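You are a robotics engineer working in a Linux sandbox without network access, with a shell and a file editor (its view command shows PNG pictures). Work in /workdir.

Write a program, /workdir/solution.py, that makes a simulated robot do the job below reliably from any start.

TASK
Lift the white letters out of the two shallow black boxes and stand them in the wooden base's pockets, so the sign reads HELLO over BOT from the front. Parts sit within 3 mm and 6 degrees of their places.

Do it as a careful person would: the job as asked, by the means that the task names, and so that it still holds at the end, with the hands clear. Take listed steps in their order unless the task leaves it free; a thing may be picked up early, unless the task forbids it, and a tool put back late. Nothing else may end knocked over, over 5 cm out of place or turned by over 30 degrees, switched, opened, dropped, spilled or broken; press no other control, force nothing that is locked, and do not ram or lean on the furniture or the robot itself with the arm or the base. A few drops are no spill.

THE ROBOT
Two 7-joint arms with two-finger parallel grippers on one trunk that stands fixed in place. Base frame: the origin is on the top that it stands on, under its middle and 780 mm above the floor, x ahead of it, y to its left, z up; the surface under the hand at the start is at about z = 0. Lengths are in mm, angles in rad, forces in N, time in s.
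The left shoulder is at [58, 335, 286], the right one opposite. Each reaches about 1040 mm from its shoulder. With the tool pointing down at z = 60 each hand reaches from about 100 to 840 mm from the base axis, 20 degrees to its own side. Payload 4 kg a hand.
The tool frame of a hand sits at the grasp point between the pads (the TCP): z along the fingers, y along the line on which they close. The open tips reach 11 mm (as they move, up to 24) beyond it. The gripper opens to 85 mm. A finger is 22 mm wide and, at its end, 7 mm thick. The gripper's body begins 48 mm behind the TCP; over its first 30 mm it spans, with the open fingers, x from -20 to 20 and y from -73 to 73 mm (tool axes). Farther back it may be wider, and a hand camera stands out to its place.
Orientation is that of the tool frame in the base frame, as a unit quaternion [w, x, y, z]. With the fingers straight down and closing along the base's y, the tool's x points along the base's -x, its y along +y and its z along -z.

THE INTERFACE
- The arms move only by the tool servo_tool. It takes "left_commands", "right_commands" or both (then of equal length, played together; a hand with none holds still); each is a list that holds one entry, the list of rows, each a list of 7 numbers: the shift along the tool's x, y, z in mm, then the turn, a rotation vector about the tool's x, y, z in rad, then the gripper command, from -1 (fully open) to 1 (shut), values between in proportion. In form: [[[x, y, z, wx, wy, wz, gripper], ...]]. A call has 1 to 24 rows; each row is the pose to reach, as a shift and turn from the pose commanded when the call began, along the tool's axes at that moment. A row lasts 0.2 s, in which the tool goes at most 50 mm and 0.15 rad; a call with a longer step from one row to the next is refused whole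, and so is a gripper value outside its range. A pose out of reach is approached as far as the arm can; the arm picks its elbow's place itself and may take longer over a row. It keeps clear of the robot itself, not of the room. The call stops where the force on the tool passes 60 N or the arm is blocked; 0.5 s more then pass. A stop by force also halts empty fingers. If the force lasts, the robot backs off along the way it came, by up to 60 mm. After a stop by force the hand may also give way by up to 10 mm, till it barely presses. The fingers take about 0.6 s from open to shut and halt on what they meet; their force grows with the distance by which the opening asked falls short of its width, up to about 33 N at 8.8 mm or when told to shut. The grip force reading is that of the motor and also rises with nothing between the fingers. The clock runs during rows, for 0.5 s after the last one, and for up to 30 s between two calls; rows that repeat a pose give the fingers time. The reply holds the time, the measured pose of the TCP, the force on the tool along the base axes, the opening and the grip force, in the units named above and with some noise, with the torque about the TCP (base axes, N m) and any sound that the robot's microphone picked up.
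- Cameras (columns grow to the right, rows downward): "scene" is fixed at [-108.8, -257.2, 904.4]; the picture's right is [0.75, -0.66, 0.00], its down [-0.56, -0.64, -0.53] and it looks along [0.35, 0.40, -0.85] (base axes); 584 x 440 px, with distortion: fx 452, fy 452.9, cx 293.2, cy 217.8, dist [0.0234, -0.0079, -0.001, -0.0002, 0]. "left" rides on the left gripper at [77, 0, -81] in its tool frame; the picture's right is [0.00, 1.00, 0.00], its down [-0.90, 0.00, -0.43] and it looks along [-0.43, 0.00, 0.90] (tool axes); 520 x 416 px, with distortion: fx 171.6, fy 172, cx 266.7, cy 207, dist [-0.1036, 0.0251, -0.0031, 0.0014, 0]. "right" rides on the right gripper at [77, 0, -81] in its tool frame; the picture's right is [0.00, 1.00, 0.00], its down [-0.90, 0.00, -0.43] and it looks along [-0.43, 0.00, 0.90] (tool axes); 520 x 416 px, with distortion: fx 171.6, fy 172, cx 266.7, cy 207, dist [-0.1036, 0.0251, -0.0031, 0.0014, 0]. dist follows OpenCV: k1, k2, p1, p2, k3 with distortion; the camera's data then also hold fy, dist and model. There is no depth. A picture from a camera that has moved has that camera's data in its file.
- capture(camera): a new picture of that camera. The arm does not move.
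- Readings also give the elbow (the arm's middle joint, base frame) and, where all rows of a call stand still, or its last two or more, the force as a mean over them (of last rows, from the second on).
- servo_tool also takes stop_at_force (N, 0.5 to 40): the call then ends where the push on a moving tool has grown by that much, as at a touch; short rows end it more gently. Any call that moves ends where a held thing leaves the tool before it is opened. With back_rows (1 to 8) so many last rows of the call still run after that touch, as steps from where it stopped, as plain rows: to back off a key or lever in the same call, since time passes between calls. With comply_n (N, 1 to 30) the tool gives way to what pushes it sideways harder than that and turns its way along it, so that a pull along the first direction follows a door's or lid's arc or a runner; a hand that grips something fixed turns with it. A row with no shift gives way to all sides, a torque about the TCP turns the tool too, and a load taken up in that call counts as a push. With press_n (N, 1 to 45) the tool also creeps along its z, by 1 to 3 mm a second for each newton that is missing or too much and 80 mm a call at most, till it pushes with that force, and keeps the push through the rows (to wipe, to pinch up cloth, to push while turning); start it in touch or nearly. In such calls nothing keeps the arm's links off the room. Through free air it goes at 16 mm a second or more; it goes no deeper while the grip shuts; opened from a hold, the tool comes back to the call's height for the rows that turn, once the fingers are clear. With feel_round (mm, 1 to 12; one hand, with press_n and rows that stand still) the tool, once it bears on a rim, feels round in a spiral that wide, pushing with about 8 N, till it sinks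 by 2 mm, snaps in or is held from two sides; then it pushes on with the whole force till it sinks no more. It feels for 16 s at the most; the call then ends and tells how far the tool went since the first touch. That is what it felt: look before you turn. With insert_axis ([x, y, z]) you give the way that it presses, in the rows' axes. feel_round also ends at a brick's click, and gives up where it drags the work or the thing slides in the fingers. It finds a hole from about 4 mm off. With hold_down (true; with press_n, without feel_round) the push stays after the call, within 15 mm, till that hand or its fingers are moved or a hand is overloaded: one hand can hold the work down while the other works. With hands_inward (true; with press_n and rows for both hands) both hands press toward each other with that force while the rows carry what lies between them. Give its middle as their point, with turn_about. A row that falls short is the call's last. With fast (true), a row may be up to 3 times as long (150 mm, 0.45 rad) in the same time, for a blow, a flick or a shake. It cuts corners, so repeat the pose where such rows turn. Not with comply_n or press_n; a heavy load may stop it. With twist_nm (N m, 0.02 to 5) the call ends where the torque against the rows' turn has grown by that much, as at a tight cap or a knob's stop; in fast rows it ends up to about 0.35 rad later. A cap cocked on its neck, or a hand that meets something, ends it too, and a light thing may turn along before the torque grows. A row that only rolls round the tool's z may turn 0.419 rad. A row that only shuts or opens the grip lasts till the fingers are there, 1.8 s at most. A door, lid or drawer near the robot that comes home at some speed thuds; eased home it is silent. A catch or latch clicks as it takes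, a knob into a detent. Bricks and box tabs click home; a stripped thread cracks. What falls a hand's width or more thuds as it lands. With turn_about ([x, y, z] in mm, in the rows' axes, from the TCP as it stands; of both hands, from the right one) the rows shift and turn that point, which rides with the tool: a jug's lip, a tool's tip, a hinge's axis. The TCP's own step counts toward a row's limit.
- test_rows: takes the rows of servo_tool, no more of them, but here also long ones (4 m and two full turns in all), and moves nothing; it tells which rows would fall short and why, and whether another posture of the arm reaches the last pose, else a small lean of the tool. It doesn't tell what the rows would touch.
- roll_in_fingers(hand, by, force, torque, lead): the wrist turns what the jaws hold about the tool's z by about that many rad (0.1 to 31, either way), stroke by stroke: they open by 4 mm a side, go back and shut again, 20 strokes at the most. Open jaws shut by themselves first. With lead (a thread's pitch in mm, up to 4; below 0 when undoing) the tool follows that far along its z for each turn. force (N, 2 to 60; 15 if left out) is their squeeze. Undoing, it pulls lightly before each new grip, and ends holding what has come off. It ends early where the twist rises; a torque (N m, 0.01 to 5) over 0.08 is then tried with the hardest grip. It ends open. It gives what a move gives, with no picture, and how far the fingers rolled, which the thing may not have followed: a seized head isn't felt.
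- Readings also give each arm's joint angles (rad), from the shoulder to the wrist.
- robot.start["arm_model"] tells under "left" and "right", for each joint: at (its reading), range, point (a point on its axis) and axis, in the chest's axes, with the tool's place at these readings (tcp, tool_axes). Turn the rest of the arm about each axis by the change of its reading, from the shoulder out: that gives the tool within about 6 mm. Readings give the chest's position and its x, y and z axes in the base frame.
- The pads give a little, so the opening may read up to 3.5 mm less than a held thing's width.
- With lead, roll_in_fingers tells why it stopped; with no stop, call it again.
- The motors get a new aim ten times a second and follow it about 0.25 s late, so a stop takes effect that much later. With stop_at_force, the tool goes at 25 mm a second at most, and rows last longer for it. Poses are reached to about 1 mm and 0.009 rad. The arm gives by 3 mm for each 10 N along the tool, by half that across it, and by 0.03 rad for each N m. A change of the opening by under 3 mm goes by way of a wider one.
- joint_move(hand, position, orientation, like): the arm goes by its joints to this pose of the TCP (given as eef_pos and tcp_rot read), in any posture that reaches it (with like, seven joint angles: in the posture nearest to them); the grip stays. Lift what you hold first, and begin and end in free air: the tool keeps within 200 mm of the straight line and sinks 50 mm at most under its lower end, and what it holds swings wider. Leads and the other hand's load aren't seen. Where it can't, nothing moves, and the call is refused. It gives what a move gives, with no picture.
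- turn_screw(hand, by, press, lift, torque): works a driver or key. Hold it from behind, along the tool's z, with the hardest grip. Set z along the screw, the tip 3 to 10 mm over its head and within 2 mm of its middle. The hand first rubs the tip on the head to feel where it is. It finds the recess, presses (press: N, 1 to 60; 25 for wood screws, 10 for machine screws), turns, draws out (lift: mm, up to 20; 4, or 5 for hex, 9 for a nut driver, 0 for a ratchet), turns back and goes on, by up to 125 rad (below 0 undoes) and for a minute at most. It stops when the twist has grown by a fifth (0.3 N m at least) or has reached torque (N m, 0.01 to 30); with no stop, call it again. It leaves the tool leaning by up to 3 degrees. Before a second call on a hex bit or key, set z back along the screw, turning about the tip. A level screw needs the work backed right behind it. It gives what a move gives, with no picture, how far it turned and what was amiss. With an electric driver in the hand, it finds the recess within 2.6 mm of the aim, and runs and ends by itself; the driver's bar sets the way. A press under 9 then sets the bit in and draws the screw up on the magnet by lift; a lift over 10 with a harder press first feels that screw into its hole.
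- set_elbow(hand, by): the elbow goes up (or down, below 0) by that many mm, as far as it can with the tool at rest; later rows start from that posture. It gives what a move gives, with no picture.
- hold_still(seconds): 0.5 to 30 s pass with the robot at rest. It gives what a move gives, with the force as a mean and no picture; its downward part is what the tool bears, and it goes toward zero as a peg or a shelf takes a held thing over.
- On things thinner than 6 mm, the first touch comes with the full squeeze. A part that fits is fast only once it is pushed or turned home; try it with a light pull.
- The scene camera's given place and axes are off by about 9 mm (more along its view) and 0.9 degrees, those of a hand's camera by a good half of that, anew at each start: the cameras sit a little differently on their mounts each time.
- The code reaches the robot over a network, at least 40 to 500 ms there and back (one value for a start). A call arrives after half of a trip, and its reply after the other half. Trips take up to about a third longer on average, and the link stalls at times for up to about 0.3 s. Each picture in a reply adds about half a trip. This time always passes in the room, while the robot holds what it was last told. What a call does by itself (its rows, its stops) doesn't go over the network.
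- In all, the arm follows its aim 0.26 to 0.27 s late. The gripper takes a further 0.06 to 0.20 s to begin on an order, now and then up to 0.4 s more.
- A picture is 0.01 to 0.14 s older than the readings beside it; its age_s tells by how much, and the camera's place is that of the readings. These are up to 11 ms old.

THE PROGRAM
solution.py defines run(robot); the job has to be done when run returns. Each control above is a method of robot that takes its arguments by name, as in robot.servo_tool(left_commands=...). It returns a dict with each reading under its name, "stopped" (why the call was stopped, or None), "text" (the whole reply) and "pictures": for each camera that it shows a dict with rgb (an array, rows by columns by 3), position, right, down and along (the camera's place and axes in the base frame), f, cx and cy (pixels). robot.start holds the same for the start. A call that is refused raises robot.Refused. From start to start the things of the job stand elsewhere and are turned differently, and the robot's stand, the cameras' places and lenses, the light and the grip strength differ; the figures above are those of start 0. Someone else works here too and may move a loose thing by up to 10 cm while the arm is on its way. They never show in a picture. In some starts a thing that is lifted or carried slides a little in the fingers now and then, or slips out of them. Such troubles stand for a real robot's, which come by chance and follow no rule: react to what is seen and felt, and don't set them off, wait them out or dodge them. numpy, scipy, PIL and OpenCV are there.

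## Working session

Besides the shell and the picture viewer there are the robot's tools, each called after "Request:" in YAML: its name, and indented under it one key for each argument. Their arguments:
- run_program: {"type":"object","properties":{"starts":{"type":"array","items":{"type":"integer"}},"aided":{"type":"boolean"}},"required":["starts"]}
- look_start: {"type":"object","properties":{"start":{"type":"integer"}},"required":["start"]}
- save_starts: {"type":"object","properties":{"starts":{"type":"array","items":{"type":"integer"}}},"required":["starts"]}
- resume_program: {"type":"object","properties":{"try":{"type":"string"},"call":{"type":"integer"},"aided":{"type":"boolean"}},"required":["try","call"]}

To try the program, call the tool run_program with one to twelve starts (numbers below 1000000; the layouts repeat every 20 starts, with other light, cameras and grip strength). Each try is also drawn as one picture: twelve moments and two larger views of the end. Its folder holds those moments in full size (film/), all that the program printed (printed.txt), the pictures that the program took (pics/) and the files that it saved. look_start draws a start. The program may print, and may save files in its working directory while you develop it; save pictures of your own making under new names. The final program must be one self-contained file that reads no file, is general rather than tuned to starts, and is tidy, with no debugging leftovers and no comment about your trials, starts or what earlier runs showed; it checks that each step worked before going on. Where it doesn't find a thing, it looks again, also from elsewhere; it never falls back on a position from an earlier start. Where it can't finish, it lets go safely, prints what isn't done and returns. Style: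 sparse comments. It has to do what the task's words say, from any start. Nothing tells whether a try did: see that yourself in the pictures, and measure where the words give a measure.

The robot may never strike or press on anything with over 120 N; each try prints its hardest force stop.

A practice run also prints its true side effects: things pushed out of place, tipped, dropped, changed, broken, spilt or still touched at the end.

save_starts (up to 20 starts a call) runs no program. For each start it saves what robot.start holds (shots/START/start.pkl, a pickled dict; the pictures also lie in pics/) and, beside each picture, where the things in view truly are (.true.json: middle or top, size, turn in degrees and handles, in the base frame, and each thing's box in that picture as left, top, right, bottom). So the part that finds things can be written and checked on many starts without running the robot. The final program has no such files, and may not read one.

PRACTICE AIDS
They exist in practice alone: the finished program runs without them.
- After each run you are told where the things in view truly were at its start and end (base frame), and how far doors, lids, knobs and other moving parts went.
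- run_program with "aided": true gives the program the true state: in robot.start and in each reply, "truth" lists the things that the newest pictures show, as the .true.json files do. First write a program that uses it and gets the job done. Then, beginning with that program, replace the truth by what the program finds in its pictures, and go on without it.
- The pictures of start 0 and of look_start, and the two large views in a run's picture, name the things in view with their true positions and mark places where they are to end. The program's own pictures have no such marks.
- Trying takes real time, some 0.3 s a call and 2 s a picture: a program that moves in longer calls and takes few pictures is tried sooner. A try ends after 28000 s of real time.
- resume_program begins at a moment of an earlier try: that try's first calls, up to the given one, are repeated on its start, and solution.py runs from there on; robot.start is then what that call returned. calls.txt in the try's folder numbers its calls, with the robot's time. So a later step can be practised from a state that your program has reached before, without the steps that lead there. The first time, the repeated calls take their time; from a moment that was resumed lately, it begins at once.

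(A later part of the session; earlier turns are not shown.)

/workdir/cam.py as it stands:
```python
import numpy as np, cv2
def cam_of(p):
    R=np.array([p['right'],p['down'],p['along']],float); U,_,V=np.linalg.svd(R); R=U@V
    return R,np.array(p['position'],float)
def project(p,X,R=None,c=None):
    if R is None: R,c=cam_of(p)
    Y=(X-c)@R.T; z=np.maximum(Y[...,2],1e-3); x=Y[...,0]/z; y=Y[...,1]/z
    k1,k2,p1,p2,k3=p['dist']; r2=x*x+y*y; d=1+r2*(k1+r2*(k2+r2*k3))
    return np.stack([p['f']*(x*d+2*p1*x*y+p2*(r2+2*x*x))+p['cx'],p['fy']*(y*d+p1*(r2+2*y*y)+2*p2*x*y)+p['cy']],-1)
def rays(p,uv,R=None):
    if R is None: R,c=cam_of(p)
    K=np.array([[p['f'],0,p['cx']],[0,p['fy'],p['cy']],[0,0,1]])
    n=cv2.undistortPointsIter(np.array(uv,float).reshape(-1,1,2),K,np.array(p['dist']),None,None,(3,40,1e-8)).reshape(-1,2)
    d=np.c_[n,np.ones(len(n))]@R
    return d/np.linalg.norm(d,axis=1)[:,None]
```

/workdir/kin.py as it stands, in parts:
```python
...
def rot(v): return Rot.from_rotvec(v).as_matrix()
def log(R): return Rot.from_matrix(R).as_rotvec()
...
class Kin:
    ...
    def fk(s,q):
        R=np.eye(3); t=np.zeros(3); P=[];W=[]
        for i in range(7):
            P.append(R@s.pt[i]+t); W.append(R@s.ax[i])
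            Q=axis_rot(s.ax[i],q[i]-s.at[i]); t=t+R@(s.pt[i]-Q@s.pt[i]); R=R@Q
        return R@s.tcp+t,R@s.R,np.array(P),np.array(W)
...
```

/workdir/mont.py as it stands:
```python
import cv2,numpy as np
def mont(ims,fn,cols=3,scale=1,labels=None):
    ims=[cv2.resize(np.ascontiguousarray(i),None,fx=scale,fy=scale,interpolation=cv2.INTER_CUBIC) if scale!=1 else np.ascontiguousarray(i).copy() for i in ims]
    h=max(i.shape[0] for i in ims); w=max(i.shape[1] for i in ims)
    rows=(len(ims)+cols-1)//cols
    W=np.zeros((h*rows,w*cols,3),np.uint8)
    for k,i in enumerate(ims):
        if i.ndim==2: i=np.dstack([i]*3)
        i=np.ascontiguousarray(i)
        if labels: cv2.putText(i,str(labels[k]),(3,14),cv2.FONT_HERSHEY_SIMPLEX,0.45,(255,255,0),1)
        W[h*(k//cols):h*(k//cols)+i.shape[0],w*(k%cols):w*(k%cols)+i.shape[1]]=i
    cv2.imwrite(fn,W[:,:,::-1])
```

View /workdir/v/a.png

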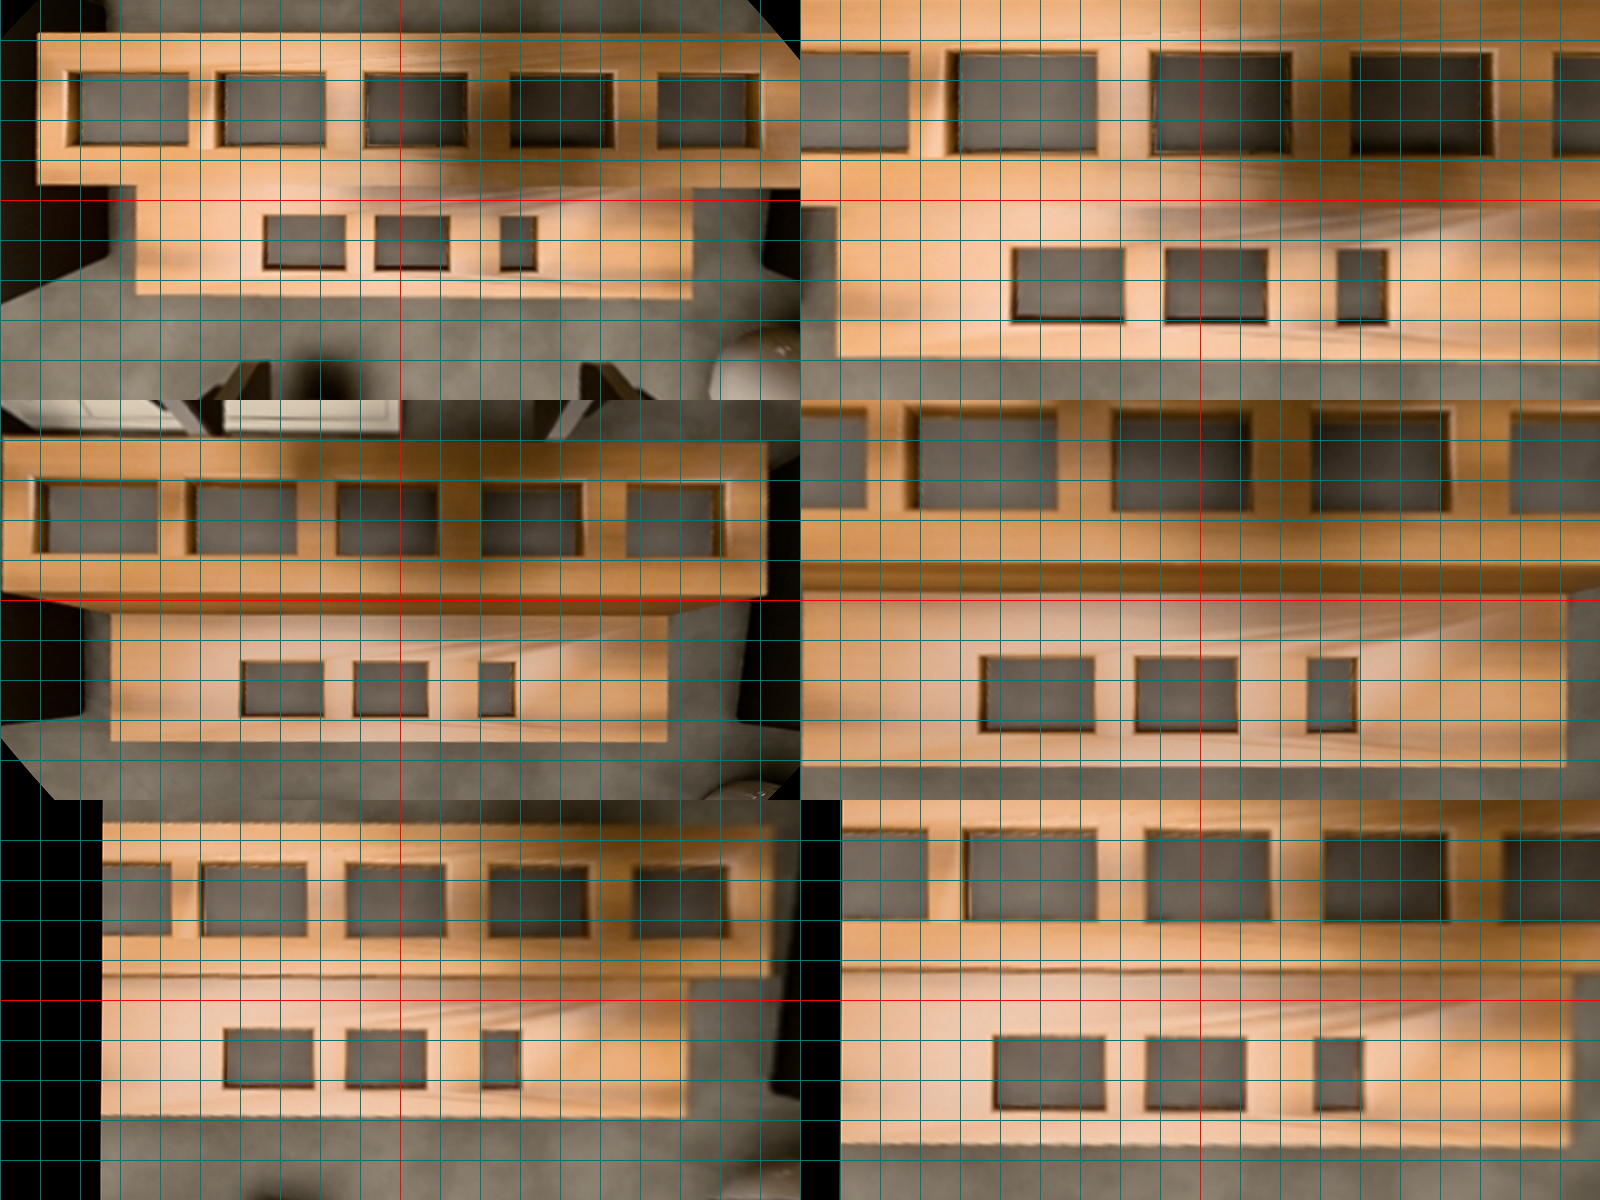

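```bash
cd /workdir; cat > calbase.py <<'E'
import pickle,sys
from cam import *
from kin import rot,log
from mont import mont
from scipy.optimize import least_squares
np.set_printoptions(precision=2,suppress=True,linewidth=200)
names=['ys','zf','zb','yb','yf','dw','ch']+['c%d'%i for i in range(8)]+['w%d'%i for i in range(8)]+['hx','y0','y1']
g0=np.array([0,20,78,38.5,-41,36,1.5, -138,-70,-1,68,138,-71,0,71, 59,52,49,49,49,56,50,24, 180,-77,77],float)
def rects(g):
    ys,zf,zb,yb,yf,dw,ch=g[:7]; c=g[7:15]; w=g[15:23]; hx,y0,y1=g[23:]
    R=[(-hx,hx,ys,y1,zb,1),(-hx,hx,y0,ys,zf,1)]
    for i in range(8):
        y,z=(yb,zb) if i<5 else (yf,zf)
        R.append((c[i]-w[i]/2,c[i]+w[i]/2,y-dw/2,y+dw/2,z-ch,-1))
    return R
NS=None
def samples(g):
    P=[];N=[];I=[]
    for k,((x0,x1,y0,y1,z,s),r0) in enumerate(zip(rects(g),rects(g0))):
        C=np.array([[x0,y0,z],[x1,y0,z],[x1,y1,z],[x0,y1,z]])
        for e,n in enumerate(([0,-1,0],[1,0,0],[0,1,0],[-1,0,0])):
            if k==1 and e==2: continue
            l=r0[1]-r0[0] if e%2==0 else r0[3]-r0[2]
            t=np.linspace(5/l,1-5/l,max(2,int(l/5)))[:,None]
            P.append(C[e]*(1-t)+C[(e+1)%4]*t); N.append(np.tile(np.array(n)*s,(len(t),1))); I+= [k]*len(t)
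    return np.vstack(P),np.vstack(N).astype(float),np.array(I)
def camp(p,d):
    R,c=cam_of(p); return rot(d[3:6]).T@R, c+R.T@d[:3]
def measure(img,uv,n,rng):
    t=np.arange(-rng-1,rng+1.01,.5); tan=np.c_[-n[:,1],n[:,0]]
    prof=0
    for o in (-1,0,1):
        q=(uv[:,None]+n[:,None]*t[None,:,None]+o*tan[:,None]).astype(np.float32)
        prof=prof+cv2.remap(img,q[...,0],q[...,1],cv2.INTER_CUBIC)/3
    gr=-(prof[:,2:]-prof[:,:-2]); t=t[1:-1]
    k=np.argmax(gr[:,1:-1],1)+1; i=np.arange(len(k)); a,b,c=gr[i,k-1],gr[i,k],gr[i,k+1]
    return t[k]+.5*np.clip((a-c)/(2*(a-2*b+c)-1e-9),-1,1),b
def fit(views,b,free,show=None,g=g0.copy()):
    hands=sorted({h for h,_ in views}); 
    x=np.r_[np.zeros(7*len(hands)),0,0,0,0,g[free]]
    def un(x):
        gg=g.copy(); gg[free]=x[7*len(hands)+4:]; o=x[7*len(hands):][:4]
        R=rot([0,0,-np.pi/2+o[2]/200]); P,N,I=samples(gg)
        return P@R.T+[b[0]+o[0],b[1]+o[1],o[3]],N@R.T,I,{h:x[7*i:7*i+7]/[1,1,1,200,200,200,1] for i,h in enumerate(hands)},gg
    imgs=[cv2.GaussianBlur(p['rgb'][...,0].astype(np.float32)-p['rgb'][...,2],(0,0),.6) for _,p in views]
    for rng in (12,10,6,4,3,2,2):
        P,N,I,D,gg=un(x); M=[]
        for (h,p),img in zip(views,imgs):
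            R,c=camp(p,D[h]); uv=project(p,P,R,c); T=np.cross(N,[0,0,1]); t=project(p,P+T,R,c)-uv; t/=np.linalg.norm(t,axis=1)[:,None]+1e-9
            n=np.c_[-t[:,1],t[:,0]]; n*=np.sign(((project(p,P+N,R,c)-uv)*n).sum(1))[:,None]
            v=c-P; dist=np.linalg.norm(v,axis=1)
            ok=(uv[:,0]>15)&(uv[:,0]<505)&(uv[:,1]>15)&(uv[:,1]<240)&(v[:,2]/dist>.6)&(((P-c)@R.T)[:,2]>.5*dist)
            hx=c[0]+(P[:,0]-c[0])*(c[2]-78)/(c[2]-P[:,2]); ok&=~((P[:,2]<40)&(hx>b[0]-6))
            if rng<=3: ok&=(I<2)|((N*v).sum(1)/dist<.1)
            idx=np.flatnonzero(ok); off,s=measure(img,uv[idx],n[idx],rng); k=s>6; idx=idx[k]
            M.append((idx,uv[idx]+n[idx]*off[k,None],n[idx]))
        def res(x,split=False):
            P,N,I,D,gg=un(x); r=[]
            for (h,p),(idx,m,n) in zip(views,M): r.append(((project(p,P[idx],*camp(p,D[h]))-m)*n).sum(1)+D[h][6])
            if split: return r
            pr=x*np.r_[np.tile([.02]*6+[.3],len(hands)),.01,.01,.01,ZP,np.zeros(len(free))]
            return np.concatenate(r+[pr,(x[7*len(hands)+4:]-g[free])*(.02 if rng<6 else 10)])
        x=least_squares(res,x,loss='soft_l1' if rng>3 else 'cauchy',f_scale=max(.3,rng/6),max_nfev=8).x
    r=res(x,True); print('med',np.array([np.median(np.abs(a)) for a in r]))
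    P,N,I,D,gg=un(x)
    for h in D: print(h,D[h][:3],np.degrees(D[h][3:6]),D[h][6])
    print('base off',x[7*len(hands):][:4]); print({names[i]:round(float(gg[i]),2) for i in free})
    if show:
        ims=[]
        for (h,p),(idx,m,n),rr in list(zip(views,M,r))[::show]:
            im=cv2.resize(p['rgb'][:260],None,fx=2,fy=2)
            for q,e,nn in zip(m,rr,n): cv2.line(im,tuple(np.round(q*2+.5).astype(int)),tuple(np.round((q+nn*e*10)*2+.5).astype(int)),(0,255,0))
            ims.append(im)
        mont(ims[:4],'v/a.png',cols=2)
    return D,gg
ZP=.01
if __name__=='__main__':
    L=pickle.load(open('runs/004_start10/log.pkl','rb'))
    V=[(h,r['pictures'][h]) for t,h,r in L if t=='base']
    free=[i for i in range(26) if names[i] not in('zb','y0')]
    D,g=fit(V,(215,-70),free,show=7)
    pickle.dump(D,open('D10.pkl','wb'))
    for h in ('left','right'): fit([v for v in V if v[0]==h],(215,-70),free,g=g)
    L=pickle.load(open('runs/003_start17/log.pkl','rb'))
    V=[(h,r['pictures'][h]) for t,h,r in L if t=='base' and h=='left']
    D,_=fit(V,(315,80),free,g=g); pickle.dump(D,open('D17.pkl','wb'))
E
time python3 calbase.py
```

```text
med [0.1  0.15 0.11 0.18 0.1  0.21 0.16 0.12 0.14 0.23 0.22 0.23 0.17 0.17 0.11 0.19 0.14 0.11 0.11 0.12 0.14 0.14 0.13 0.15 0.12 0.18 0.21 0.12 0.11 0.22 0.14 0.15]
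left [ -0.81   9.34 -10.29] [-0.19  0.28  0.53] 0.43821403212363463
right [-5.84  7.14 -6.79] [-0.15 -0.27 -0.33] 0.35621311791986743
base off [ 0.34 -0.82 -0.11 16.74]
{'ys': 4.81, 'zf': 23.03, 'yb': 40.2, 'yf': -43.25, 'dw': 34.67, 'ch': 2.45, 'c0': -159.69, 'c1': -69.04, 'c2': -0.16, 'c3': 68.77, 'c4': 154.4, 'c5': -70.38, 'c6': -0.11, 'c7': 68.93, 'w0': 101.99, 'w1': 51.64, 'w2': 48.21, 'w3': 48.55, 'w4': 81.16, 'w5': 53.0, 'w6': 47.11, 'w7': 23.1, 'hx': 179.58, 'y1': 76.35}
med [0.1  0.17 0.11 0.14 0.11 0.17 0.17 0.12 0.13 0.2  0.22 0.15 0.13 0.15 0.1  0.16]
left [-0.74  5.34 -1.93] [-0.18  0.28  0.54] 0.42555888931677294
base off [ 0.29 -0.96 -0.16  7.41]
{'ys': 4.85, 'zf': 23.24, 'yb': 40.21, 'yf': -43.24, 'dw': 34.6, 'ch': 2.65, 'c0': -137.15, 'c1': -69.14, 'c2': 0.08, 'c3': 68.63, 'c4': 154.09, 'c5': -70.36, 'c6': -0.14, 'c7': 68.72, 'w0': 56.55, 'w1': 51.59, 'w2': 47.5, 'w3': 48.27, 'w4': 80.41, 'w5': 53.08, 'w6': 46.99, 'w7': 22.76, 'hx': 179.64, 'y1': 76.36}
med [0.14 0.12 0.09 0.14 0.11 0.13 0.14 0.11 0.1  0.14 0.19 0.12 0.11 0.23 0.12 0.13]
right [-5.78  3.92 -0.12] [-0.16 -0.26 -0.34] 0.4025878541538509
base off [ 0.55 -0.71 -0.05  9.48]
{'ys': 4.65, 'zf': 22.97, 'yb': 40.43, 'yf': -43.75, 'dw': 35.5, 'ch': 2.37, 'c0': -133.18, 'c1': -69.01, 'c2': -0.09, 'c3': 68.77, 'c4': 154.21, 'c5': -70.38, 'c6': -0.03, 'c7': 98.28, 'w0': 49.4, 'w1': 51.83, 'w2': 48.25, 'w3': 48.74, 'w4': 80.91, 'w5': 53.11, 'w6': 47.24, 'w7': 81.92, 'hx': 179.33, 'y1': 76.14}
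med [0.12 0.16 0.14 0.17 0.12 0.14 0.12 0.1  0.17 0.11]
left [-1.16  0.63 -1.65] [-0.36 -0.1   0.65] 0.2898480754610374
base off [ 0.03 -0.94  0.07 12.05]
{'ys': 4.82, 'zf': 23.45, 'yb': 40.67, 'yf': -43.21, 'dw': 34.76, 'ch': 2.52, 'c0': -159.77, 'c1': -69.38, 'c2': -0.16, 'c3': 68.73, 'c4': 154.69, 'c5': -70.58, 'c6': -0.11, 'c7': 68.8, 'w0': 101.4, 'w1': 51.6, 'w2': 48.02, 'w3': 47.89, 'w4': 81.18, 'w5': 52.8, 'w6': 47.18, 'w7': 22.79, 'hx': 179.85, 'y1': 76.84}
real	0m44.150s
user	0m55.871s
sys	0m2.495s
```

View /workdir/v/a.png

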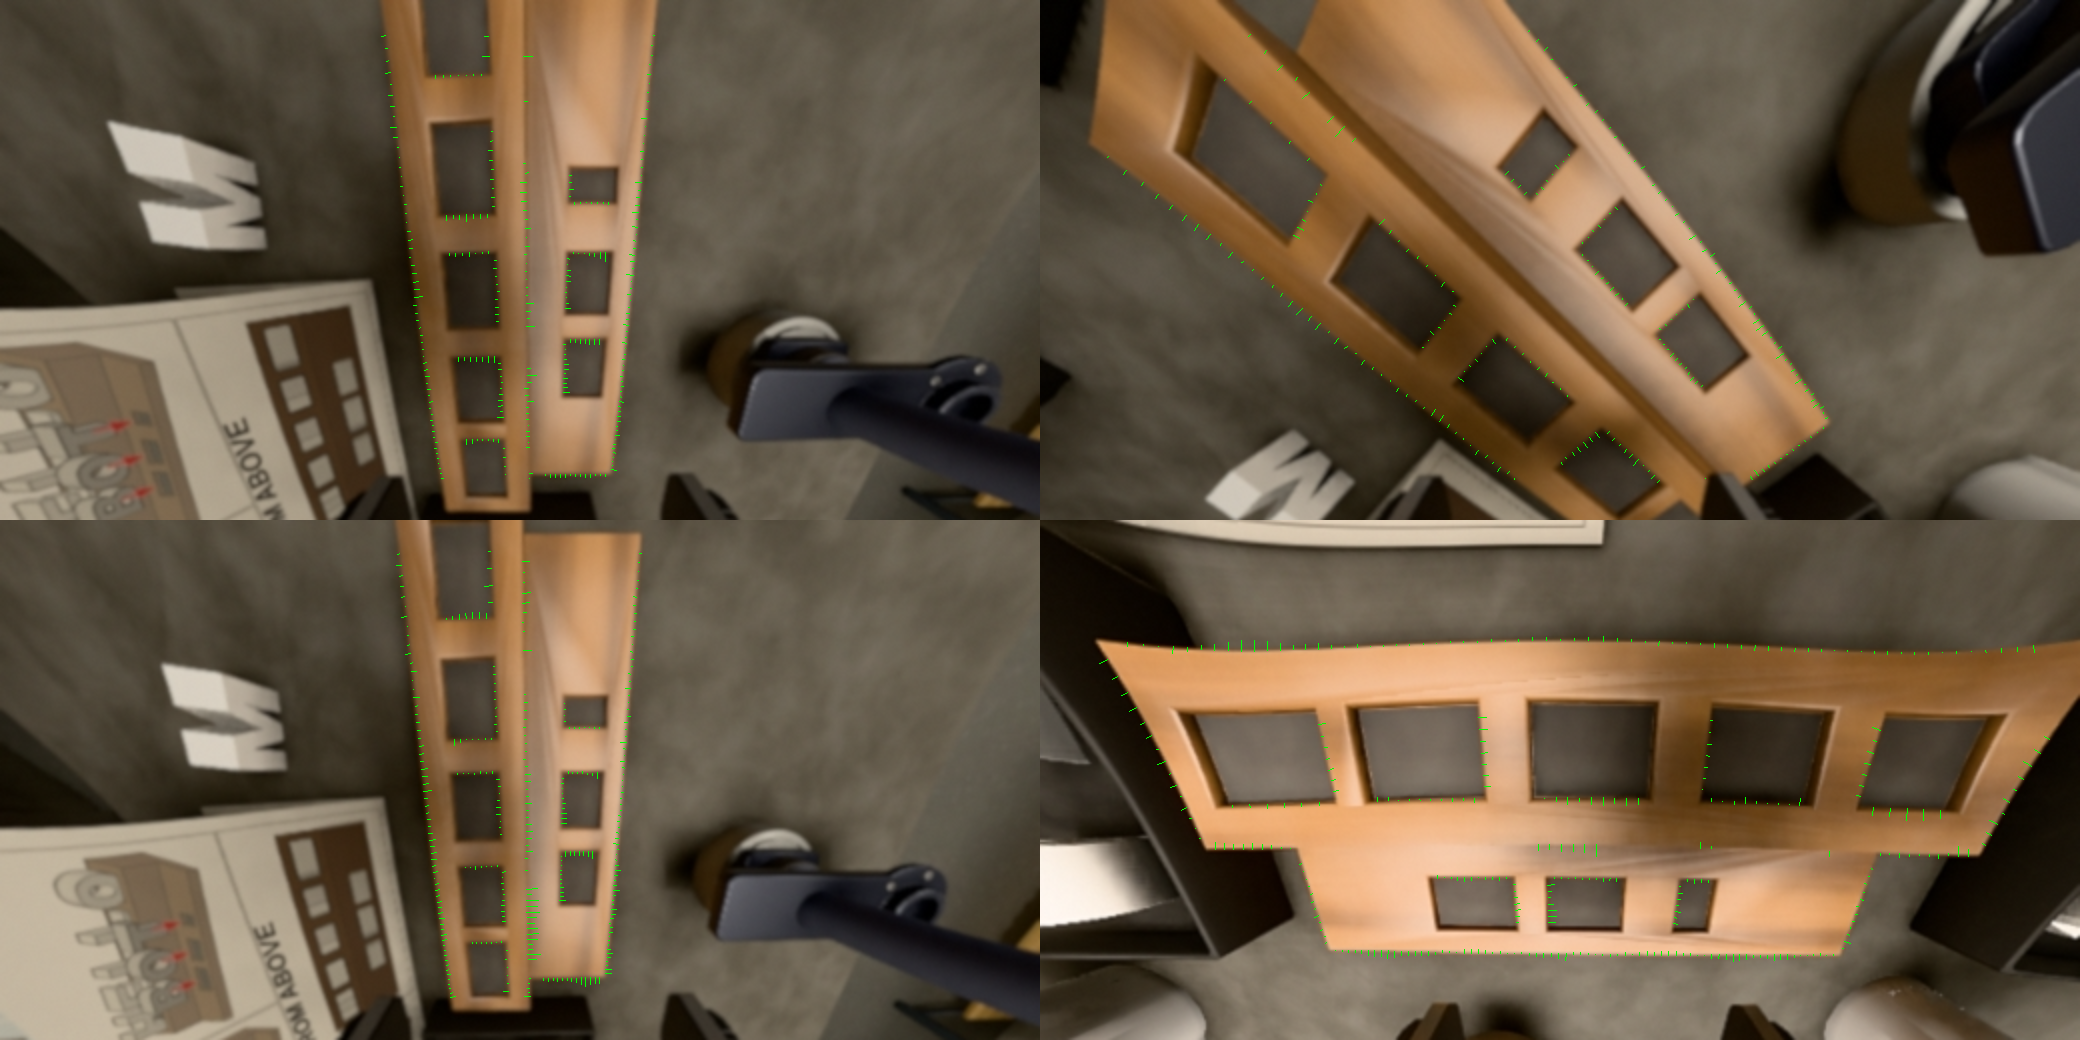

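```bash
cd /workdir; sed -i 's/^ZP=.01/ZP=100/; s/if rng<=3: ok&=(I<2)|((N\*v).sum(1)\/dist<.1)/if rng<=3: ok\&=(I<2)|((N*v).sum(1)\/dist<.1)|((N*v).sum(1)\/dist>.3)/' calbase.py; sed -i "s/not in('zb','y0')/not in('zb',)/; s/^g0=.*/g0=np.array([5,23,78,40.5,-43,35,2.5, -138,-69,0,69,138,-70,0,69, 58,52,48,48,47,53,47,23, 180,-77,77],float)/" calbase.py; time python3 calbase.py
```

```text
med [0.11 0.21 0.12 0.19 0.11 0.25 0.15 0.16 0.16 0.25 0.23 0.34 0.23 0.23 0.1  0.18 0.14 0.14 0.12 0.14 0.15 0.16 0.12 0.26 0.12 0.31 0.22 0.15 0.16 0.29 0.14 0.15]
left [-0.8   2.09  4.57] [-0.2   0.28  0.53] 0.3445791720109258
right [-5.82 -0.02  8.07] [-0.15 -0.27 -0.34] 0.27788642705663313
base off [ 0.08 -0.83 -0.09  0.  ]
{'ys': 5.03, 'zf': 23.19, 'yb': 40.21, 'yf': -42.75, 'dw': 33.77, 'ch': 3.13, 'c0': -136.89, 'c1': -68.88, 'c2': -0.13, 'c3': 68.43, 'c4': 136.61, 'c5': -70.24, 'c6': -0.12, 'c7': 68.5, 'w0': 55.38, 'w1': 50.76, 'w2': 48.11, 'w3': 47.23, 'w4': 44.42, 'w5': 52.25, 'w6': 46.87, 'w7': 21.61, 'hx': 179.8, 'y0': -76.85, 'y1': 76.84}
med [0.11 0.19 0.14 0.16 0.13 0.19 0.17 0.15 0.14 0.22 0.23 0.22 0.18 0.22 0.11 0.16]
left [-0.76  2.11  4.6 ] [-0.19  0.28  0.54] 0.35766540639727445
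base off [ 0.03 -1.   -0.16 -0.11]
{'ys': 5.08, 'zf': 23.45, 'yb': 40.34, 'yf': -42.92, 'dw': 34.08, 'ch': 3.07, 'c0': -137.16, 'c1': -68.94, 'c2': 0.12, 'c3': 67.92, 'c4': 136.65, 'c5': -70.23, 'c6': -0.08, 'c7': 68.6, 'w0': 55.75, 'w1': 50.58, 'w2': 47.31, 'w3': 46.46, 'w4': 44.89, 'w5': 52.44, 'w6': 46.7, 'w7': 22.17, 'hx': 179.77, 'y0': -76.83, 'y1': 76.81}
med [0.15 0.13 0.11 0.17 0.13 0.16 0.12 0.21 0.13 0.23 0.22 0.14 0.19 0.3  0.14 0.14]
right [-5.75 -0.05  8.11] [-0.14 -0.26 -0.34] 0.32033608553638254
base off [ 0.15 -0.67 -0.04 -0.  ]
{'ys': 4.99, 'zf': 23.06, 'yb': 40.16, 'yf': -42.68, 'dw': 33.76, 'ch': 3.03, 'c0': -136.7, 'c1': -68.75, 'c2': -0.76, 'c3': 68.89, 'c4': 136.58, 'c5': -70.15, 'c6': -0.15, 'c7': 68.5, 'w0': 55.3, 'w1': 50.89, 'w2': 46.74, 'w3': 48.2, 'w4': 44.46, 'w5': 52.14, 'w6': 46.81, 'w7': 21.59, 'hx': 179.68, 'y0': -76.77, 'y1': 76.8}
med [0.15 0.25 0.14 0.17 0.17 0.26 0.17 0.11 0.23 0.11]
left [-1.11 -1.08  2.04] [-0.37 -0.1   0.64] 0.3506632853983574
base off [-0.03 -0.97  0.08  7.94]
{'ys': 4.92, 'zf': 23.62, 'yb': 40.79, 'yf': -43.28, 'dw': 34.63, 'ch': 3.53, 'c0': -137.01, 'c1': -68.84, 'c2': -0.08, 'c3': 68.19, 'c4': 136.68, 'c5': -70.34, 'c6': -0.09, 'c7': 68.56, 'w0': 55.27, 'w1': 50.28, 'w2': 47.52, 'w3': 46.65, 'w4': 44.51, 'w5': 52.21, 'w6': 46.99, 'w7': 22.1, 'hx': 179.72, 'y0': -76.8, 'y1': 76.84}
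real	0m39.728s
user	0m54.173s
sys	0m1.131s
```

```bash
cd /workdir; cat > faces.py <<'E'
import pickle
from cam import *
from kin import rot
from calbase import camp
from mont import mont
L=pickle.load(open('runs/004_start10/log.pkl','rb')); D=pickle.load(open('D10.pkl','rb'))
T=[('H',263,-472,-95),('E',206,304,-86),('L',190,-357,-117),('O',273,-387,-9),('B',202,-456,11),('T',283,288,-92)]
ims=[];lab=[]
for n,x,y,yaw in T:
    if n=='T': 
        for i,(t,h,r) in enumerate(L):
            for q in r['truth']:
                if q['name']=='letter t' and i<16: print(i,q['centre'])
    cand=[]
    for i,(t,h,r) in enumerate(L):
        if h=='scene': continue
        p=r['pictures'][h]; R,c=camp(p,D[h]); Q=rot([0,0,np.radians(yaw)])
        if n=='T':
            tt=[q for q in r['truth'] if q['name']=='letter t']
            if not tt: continue
            x,y=tt[0]['centre'][:2]
        v=Q.T@(c-[x,y-.8,66]); d=np.linalg.norm(v); uv=project(p,np.array([x,y,66.]),R,c)
        if not(30<uv[0]<490 and 30<uv[1]<250) or (R@([x,y,66]-c))[2]<.4*d: continue
        s=np.sign(v[1]); cand.append(((abs(v[1])-17)/d**2,i,p,R,c,Q,s,x,y))
    cand.sort(key=lambda a:-a[0])
    for _,i,p,R,c,Q,s,x,y in cand[:5]:
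        g=np.mgrid[40:-40:-.25,-40:40:.25]; X=np.dstack([g[1],0*g[0]+17*s,g[0]])@Q.T+[x,y-.8,66]
        uv=project(p,X,R,c).astype(np.float32); im=cv2.remap(p['rgb'],uv[...,0],uv[...,1],cv2.INTER_CUBIC)
        im=(255*(im/255.)**.7).astype(np.uint8)
        for v in range(0,320,40):
            im[v,::2]=(255,0,0) if v==160 else (0,160,160); im[::2,v]=(255,0,0) if v==160 else (0,160,160)
        ims.append(im); lab.append(f'{n}{i}')
mont(ims,'v/a.png',cols=5,labels=lab)
E
python3 faces.py; fc-list | head; find / -iname "*.ttf" 2>/dev/null | head
```

```text
0 [283.0, 288.0, 66.0]
1 [283.0, 288.0, 66.0]
2 [283.0, 288.0, 66.0]
3 [283.0, 288.0, 66.0]
4 [283.0, 288.0, 66.0]
5 [283.0, 288.0, 66.0]
6 [283.0, 288.0, 66.0]
7 [283.0, 288.0, 66.0]
8 [283.0, 288.0, 66.0]
9 [307.0, 307.0, 66.0]
10 [307.0, 307.0, 66.0]
11 [307.0, 307.0, 66.0]
12 [307.0, 307.0, 66.0]
13 [307.0, 307.0, 66.0]
14 [307.0, 307.0, 66.0]
15 [307.0, 307.0, 66.0]
```

View /workdir/v/a.png

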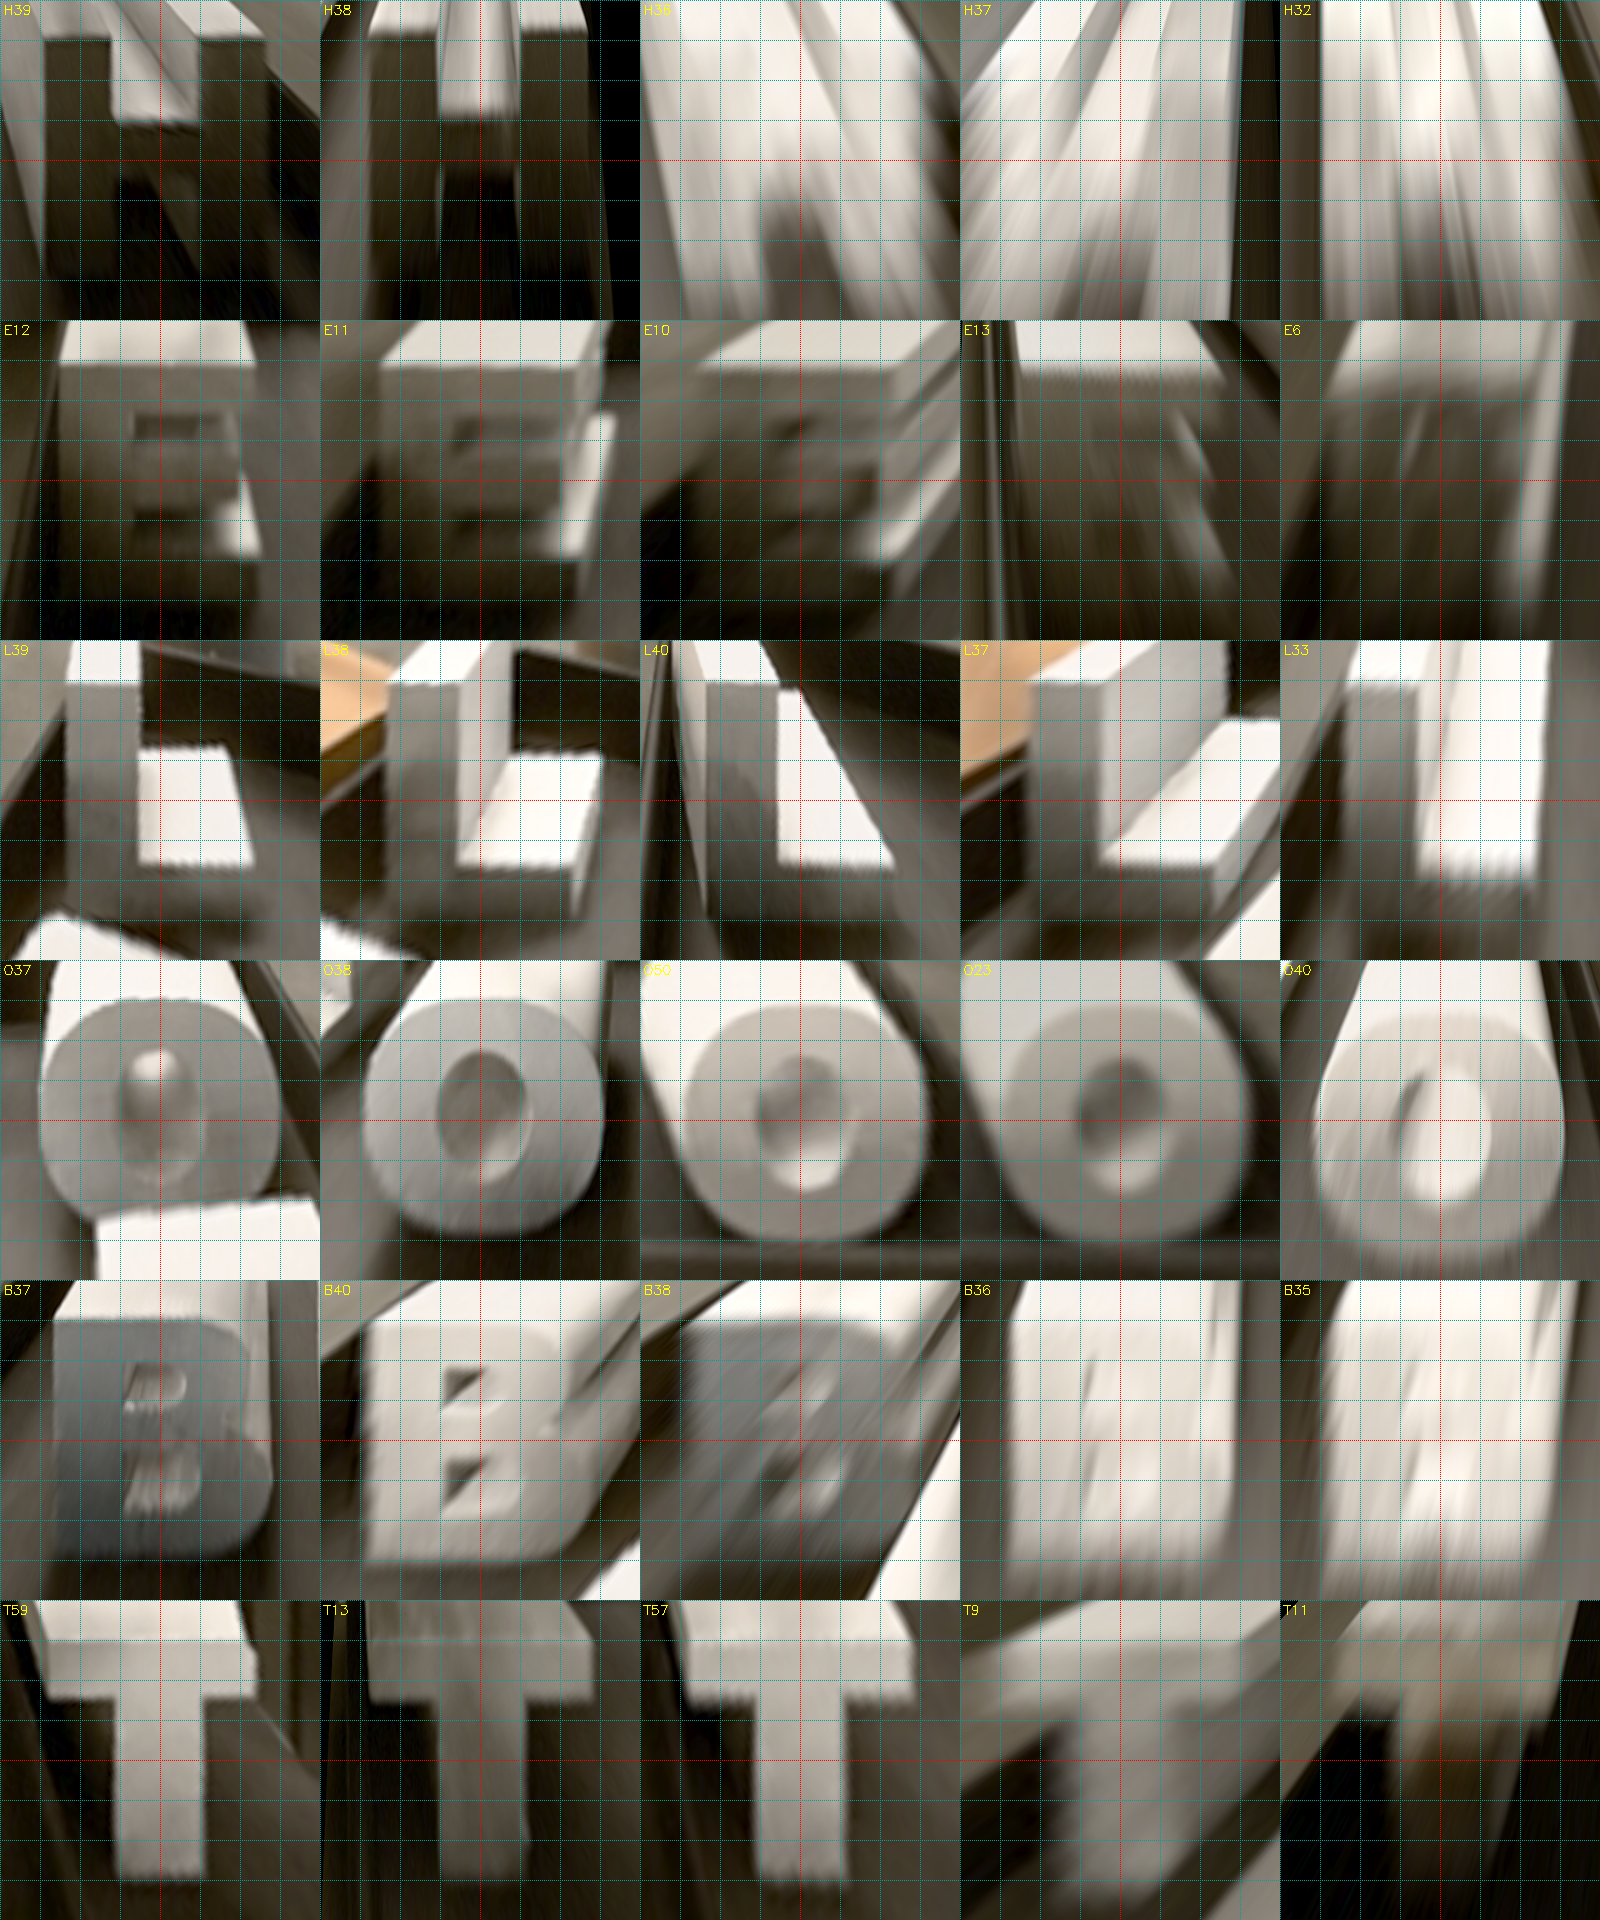

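```bash
mkdir -p /workdir/src; cd /workdir/src; cat > a_head.py <<'E'
"""Stands the white letters in the wooden base's pockets: HELLO over BOT.

Letters and base are found by fitting their edge models to hand camera pictures.
Lengths are in mm. A letter's frame has x along the reading direction, y to its back, z up.
"""
import itertools

import cv2
import numpy as np
from scipy.optimize import linear_sum_assignment
from scipy.spatial.transform import Rotation

UP = np.array([0.0, 0.0, 1.0])


def rot(vector):
    return cv2.Rodrigues(np.asarray(vector, float))[0]


def turn_of(matrix):
    return Rotation.from_matrix(matrix).as_rotvec()


def rx(degrees):
    return rot([np.radians(degrees), 0, 0])


def ry(degrees):
    return rot([0, np.radians(degrees), 0])


def rz(degrees):
    return rot([0, 0, np.radians(degrees)])


def frame(rotation=np.eye(3), position=(0, 0, 0)):
    pose = np.eye(4)
    pose[:3, :3], pose[:3, 3] = rotation, position
    return pose


def inverse(pose):
    return frame(pose[:3, :3].T, -pose[:3, :3].T @ pose[:3, 3])


def apply(pose, points):
    return np.asarray(points, float) @ pose[:3, :3].T + pose[:3, 3]


def shifted(pose, by):
    return frame(pose[:3, :3], pose[:3, 3] + by)


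def at_height(pose, z):
    return shifted(pose, UP * (z - pose[2, 3]))


def heading(vector):
    return np.degrees(np.arctan2(vector[1], vector[0]))


def unit(vectors):
    return vectors / (np.linalg.norm(vectors, axis=-1, keepdims=True) + 1e-12)


def apart(a, b):
    """Distance in mm and angle in degrees between two poses."""
    return np.linalg.norm(a[:3, 3] - b[:3, 3]), np.degrees(np.linalg.norm(turn_of(a[:3, :3].T @ b[:3, :3])))


class Trouble(Exception):
    """A step did not work."""


E
cat > d_arm.py <<'E'
# ---------------------------------------------------------------- arms

OPEN, SHUT = 85.0, 0.0
TOOL_DOWN = np.diag([-1.0, 1.0, -1.0])
CAMERA_IN_TOOL = np.array([77.0, 0.0, -81.0])


def pointing_down(camera_side, lean=0.0):
    """Tool rotation with its camera toward the given heading; a lean above 0 raises the camera."""
    return rz(camera_side + 180) @ TOOL_DOWN @ ry(lean)


class Arm:
    def __init__(self, robot, name):
        self.robot, self.name = robot, name
        self.side = 1 if name == "left" else -1
        self.mount = np.zeros(6)
        self.opening = OPEN
        self.parked = False
        self._read_model(robot.start)
        self._note(robot.start)
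        self.aim = self.pose

    def _read_model(self, start):
        model = start["arm_model"][self.name]
        chest = frame(np.array(start["chest axes"]).T, start["chest position"])
        pose, points, axes = chest, [], []
        for point, axis, at in zip(np.array(model["point"]), unit(np.array(model["axis"])), model["at"]):
            points.append(apply(pose, point))
            axes.append(pose[:3, :3] @ axis)
            back = rot(-at * axis)
            pose = pose @ frame(back, point - back @ point)
        upright = pose @ frame(np.array(model["tool_axes"]).T, model["tcp"])
        self.shoulder = np.array([*points[0][:2], points[1][2]])
        self.lengths = np.diff([points[1][2], points[3][2], points[5][2], upright[2, 3]])
        self.signs = np.sign(np.array(axes)[:, 1] + np.array(axes)[:, 2])
        self.upright = upright[:3, :3]
        self.limits = np.array(model["range"])

    def _note(self, reply):
        w, x, y, z = reply[self.name + "_tcp_rot"]
        self.pose = frame(Rotation.from_quat([x, y, z, w]).as_matrix(), reply[self.name + "_eef_pos"])
        self.joints = np.array(reply[self.name + "_joint angles"])
        self.width = reply[self.name + "_gripper_width"]
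        self.force = np.array(reply[self.name + "_contact_force"])
        self.stopped = reply["stopped"]

    def posture(self, pose):
        """Joint angles with the elbow up, or None where the pose is not well within reach."""
        upper, fore, hand = self.lengths
        wrist = pose[:3, 3] - hand * pose[:3, 2] - self.shoulder
        cosine = (wrist @ wrist - upper ** 2 - fore ** 2) / (2 * upper * fore)
        if not np.cos(self.limits[3, 1] - 0.045) < cosine < np.cos(0.4):
            return None
        elbow = np.arccos(cosine)
        swing = np.arctan2(wrist[1], wrist[0])
        lift = np.arctan2(np.hypot(*wrist[:2]), wrist[2]) - np.arctan2(fore * np.sin(elbow), upper + fore * cosine)
        m = (rot(UP * swing) @ rot([0, lift + elbow, 0])).T @ pose[:3, :3] @ self.upright.T
        joints = self.signs * [swing, lift, 0, elbow, np.arctan2(m[1, 2], m[0, 2]),
                               np.arccos(np.clip(m[2, 2], -1, 1)), np.arctan2(m[2, 1], -m[2, 0])]
        free = np.all(np.abs(joints[[0, 1, 4, 5, 6]]) < self.limits[[0, 1, 4, 5, 6], 1] - 0.12)
        return joints if free and joints[5] > 0.25 and abs(joints[4]) < 1.5 else None

    def play(self, poses, opening=None, **options):
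        """Runs through the poses, one a row. False where the call was stopped."""
        if opening is not None:
            self.opening = opening
        grip = float(np.clip(1 - 2 * self.opening / OPEN, -1, 1))
        for first in range(0, len(poses), 20):
            part = poses[first:first + 20]
            steps = [inverse(self.aim) @ pose for pose in part]
            rows = [[*map(float, step[:3, 3]), *map(float, turn_of(step[:3, :3])), grip] for step in steps]
            self._note(self.robot.servo_tool(**{self.name + "_commands": [rows]}, **options))
            distance, angle = apart(self.pose, part[-1])
            if self.stopped or distance > 8 or angle > 3:
                self.aim = self.pose
                return False
            self.aim = part[-1]
        return True

    def line(self, start, goal, step=40.0):
        """Poses along a straight line; the tool turns the way that keeps the last joint within its range."""
        yaws = [self._unwound_yaw(pose) for pose in (start, goal)]
        leans = [rz(-yaw) @ pose[:3, :3] for yaw, pose in zip(yaws, (start, goal))]
        lean = turn_of(leans[0].T @ leans[1])
        shift = goal[:3, 3] - start[:3, 3]
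        turn = np.radians(abs(yaws[1] - yaws[0])) + np.linalg.norm(lean)
        count = max(1, int(np.ceil(1.25 * max(np.linalg.norm(shift) / step, turn / 0.14))))
        speed = np.minimum(1, np.minimum(np.arange(count) + 0.5, np.arange(count)[::-1] + 0.5) / (0.18 * count))
        return [frame(rz(yaws[0] + t * (yaws[1] - yaws[0])) @ leans[0] @ rot(t * lean), start[:3, 3] + t * shift)
                for t in np.cumsum(speed) / speed.sum()]

    def _unwound_yaw(self, pose):
        yaw = heading(pose[:3, 1])
        if pose is self.aim:
            joints = self.joints * self.signs
            near = np.degrees(joints[0] + joints[2] + joints[4] * np.cos(joints[1] + joints[3]) - joints[6]) - 90
        else:
            joints = self.posture(pose)
            if joints is None:
                near = heading(pose[:3, 3] - self.shoulder) - 90
            else:
                joints = joints * self.signs
                near = np.degrees(joints[0] + joints[4] * np.cos(joints[1] + joints[3]) - joints[6]) - 90
        return near + (yaw - near + 180) % 360 - 180

    def move(self, *goals, step=40.0, **options):
        poses = []
        for goal in goals:
            poses += self.line(poses[-1] if poses else self.aim, goal, step)
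        return self.play(poses + poses[-1:], **options)

    def swing(self, goal):
        """Goes to the pose by the joints, into the posture with the elbow up."""
        like = self.posture(goal)
        if like is None:
            return False
        x, y, z, w = Rotation.from_matrix(goal[:3, :3]).as_quat()
        try:
            self._note(self.robot.joint_move(hand=self.name, position=goal[:3, 3].tolist(),
                                             orientation=[float(v) for v in (w, x, y, z)], like=like.tolist()))
        except self.robot.Refused:
            return False
        arrived = not self.stopped and apart(self.pose, goal)[0] < 4
        self.aim = goal if arrived else self.pose
        return arrived

    def straighten(self, tolerance=0.45):
        like = self.posture(self.aim)
        if like is not None and np.abs(like - self.joints).max() > tolerance:
            self.swing(self.aim)

    def grip(self, opening):
        return self.play([self.aim] * 3, opening)

    def picture(self):
        return self.robot.capture(camera=self.name)["pictures"][self.name]

    def beside_shoulder(self, swing, radius, z, camera_side):
        offset = rz(self.side * swing) @ [radius, 0, 0]
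        return at_height(frame(pointing_down(self.side * camera_side), self.shoulder + offset), z)


E
cat > ../t.py <<'E'
import pickle
exec(open('src/a_head.py').read()+open('src/d_arm.py').read())
import kin
np.set_printoptions(precision=2,suppress=True,linewidth=200)
class R: start=pickle.load(open('shots/17/start.pkl','rb'))
rng=np.random.default_rng(0)
for h in ('left','right'):
    a=Arm(R,h); K=kin.Kin(R.start,h); print(a.shoulder,a.lengths,a.signs)
    for i in range(6):
        P=frame(pointing_down(rng.uniform(-180,180),rng.uniform(-35,35)),[rng.uniform(200,380),rng.uniform(-300,300),150])
        q=a.posture(P)
        if q is None: print(None); continue
        p,Rm,_,_=K.fk(q); print(q,apart(P,frame(Rm,p)),a._unwound_yaw(P)+90-heading(P[:3,3]-a.shoulder))
    print(pointing_down(0)[:,0], a._unwound_yaw(a.aim),a.joints)
    for n in (1,2,3,5,9,20):
        L=a.line(frame(pointing_down(0),[300,0,200]),frame(pointing_down(0),[300,0,200+n*32-.1])); print(len(L),np.diff([200]+[l[2,3] for l in L]).max())
E
cd ..; python3 t.py
```

```text
[ 60.17 329.89 285.8 ] [420.79 314.3  309.5 ] [-1.  1.  1.  1.  1.  1.  1.]
[ 1.22  0.81  0.    1.19 -0.29  1.03 -1.95] (np.float64(1.4811941602722294), np.float64(0.01672387000967975)) 125.94896146738066
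[ 0.82  0.57  0.    1.78  0.17  1.28 -2.88] (np.float64(1.4487864164092568), np.float64(0.013205929944779413)) 150.4367916509882
[ 1.37  1.1   0.    0.66  0.53  1.45 -1.73] (np.float64(1.465310948146274), np.float64(0.0156944634879824)) 81.17631159564898
None
[ 1.09  0.48  0.    1.77 -0.01  0.93  2.92] (np.float64(1.4675401711372185), np.float64(0.015460516344592815)) -166.50407603850033
[1.13 0.29 0.   2.27 0.82 0.63 1.15] (np.float64(1.3579526391395478), np.float64(0.014134738753453)) -126.9687497770473
[ 1. -0.  0.] -270.00000000000006 [-0.    0.43 -0.72  1.57  0.29  1.26  2.38]
1 31.900000000000006
2 31.94999999999999
3 33.627272727272725
5 38.89459459459462
9 38.54528925619837
20 38.912837837837856
[  60.03 -330.11  285.8 ] [420.82 314.3  309.5 ] [ 1.  1. -1.  1. -1.  1. -1.]
None
[ 0.72  0.27 -0.    2.15 -0.15  0.56  0.57] (np.float64(1.2387693128475665), np.float64(0.038641314771014776)) 21.840915836026106
None
[ 1.    0.32 -0.    2.23  0.9   0.54 -1.86] (np.float64(1.2326233596257956), np.float64(0.040508125189778754)) -43.567389169074524
[ 0.71  0.43 -0.    1.9  -0.06  1.02 -0.22] (np.float64(1.2997555680110837), np.float64(0.03970395557335856)) -17.56821060828726
[ 1.43  0.65 -0.    1.6   0.44  1.19 -2.34] (np.float64(1.2377247689191493), np.float64(0.04272280582552633)) -104.902323267074
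[ 1. -0.  0.] 89.88540859376224 [ 2.05 -0.53  1.25  1.74  0.5   1.58  2.3 ]
1 31.900000000000006
2 31.94999999999999
3 33.627272727272725
5 38.89459459459462
9 38.54528925619837
20 38.912837837837856
```

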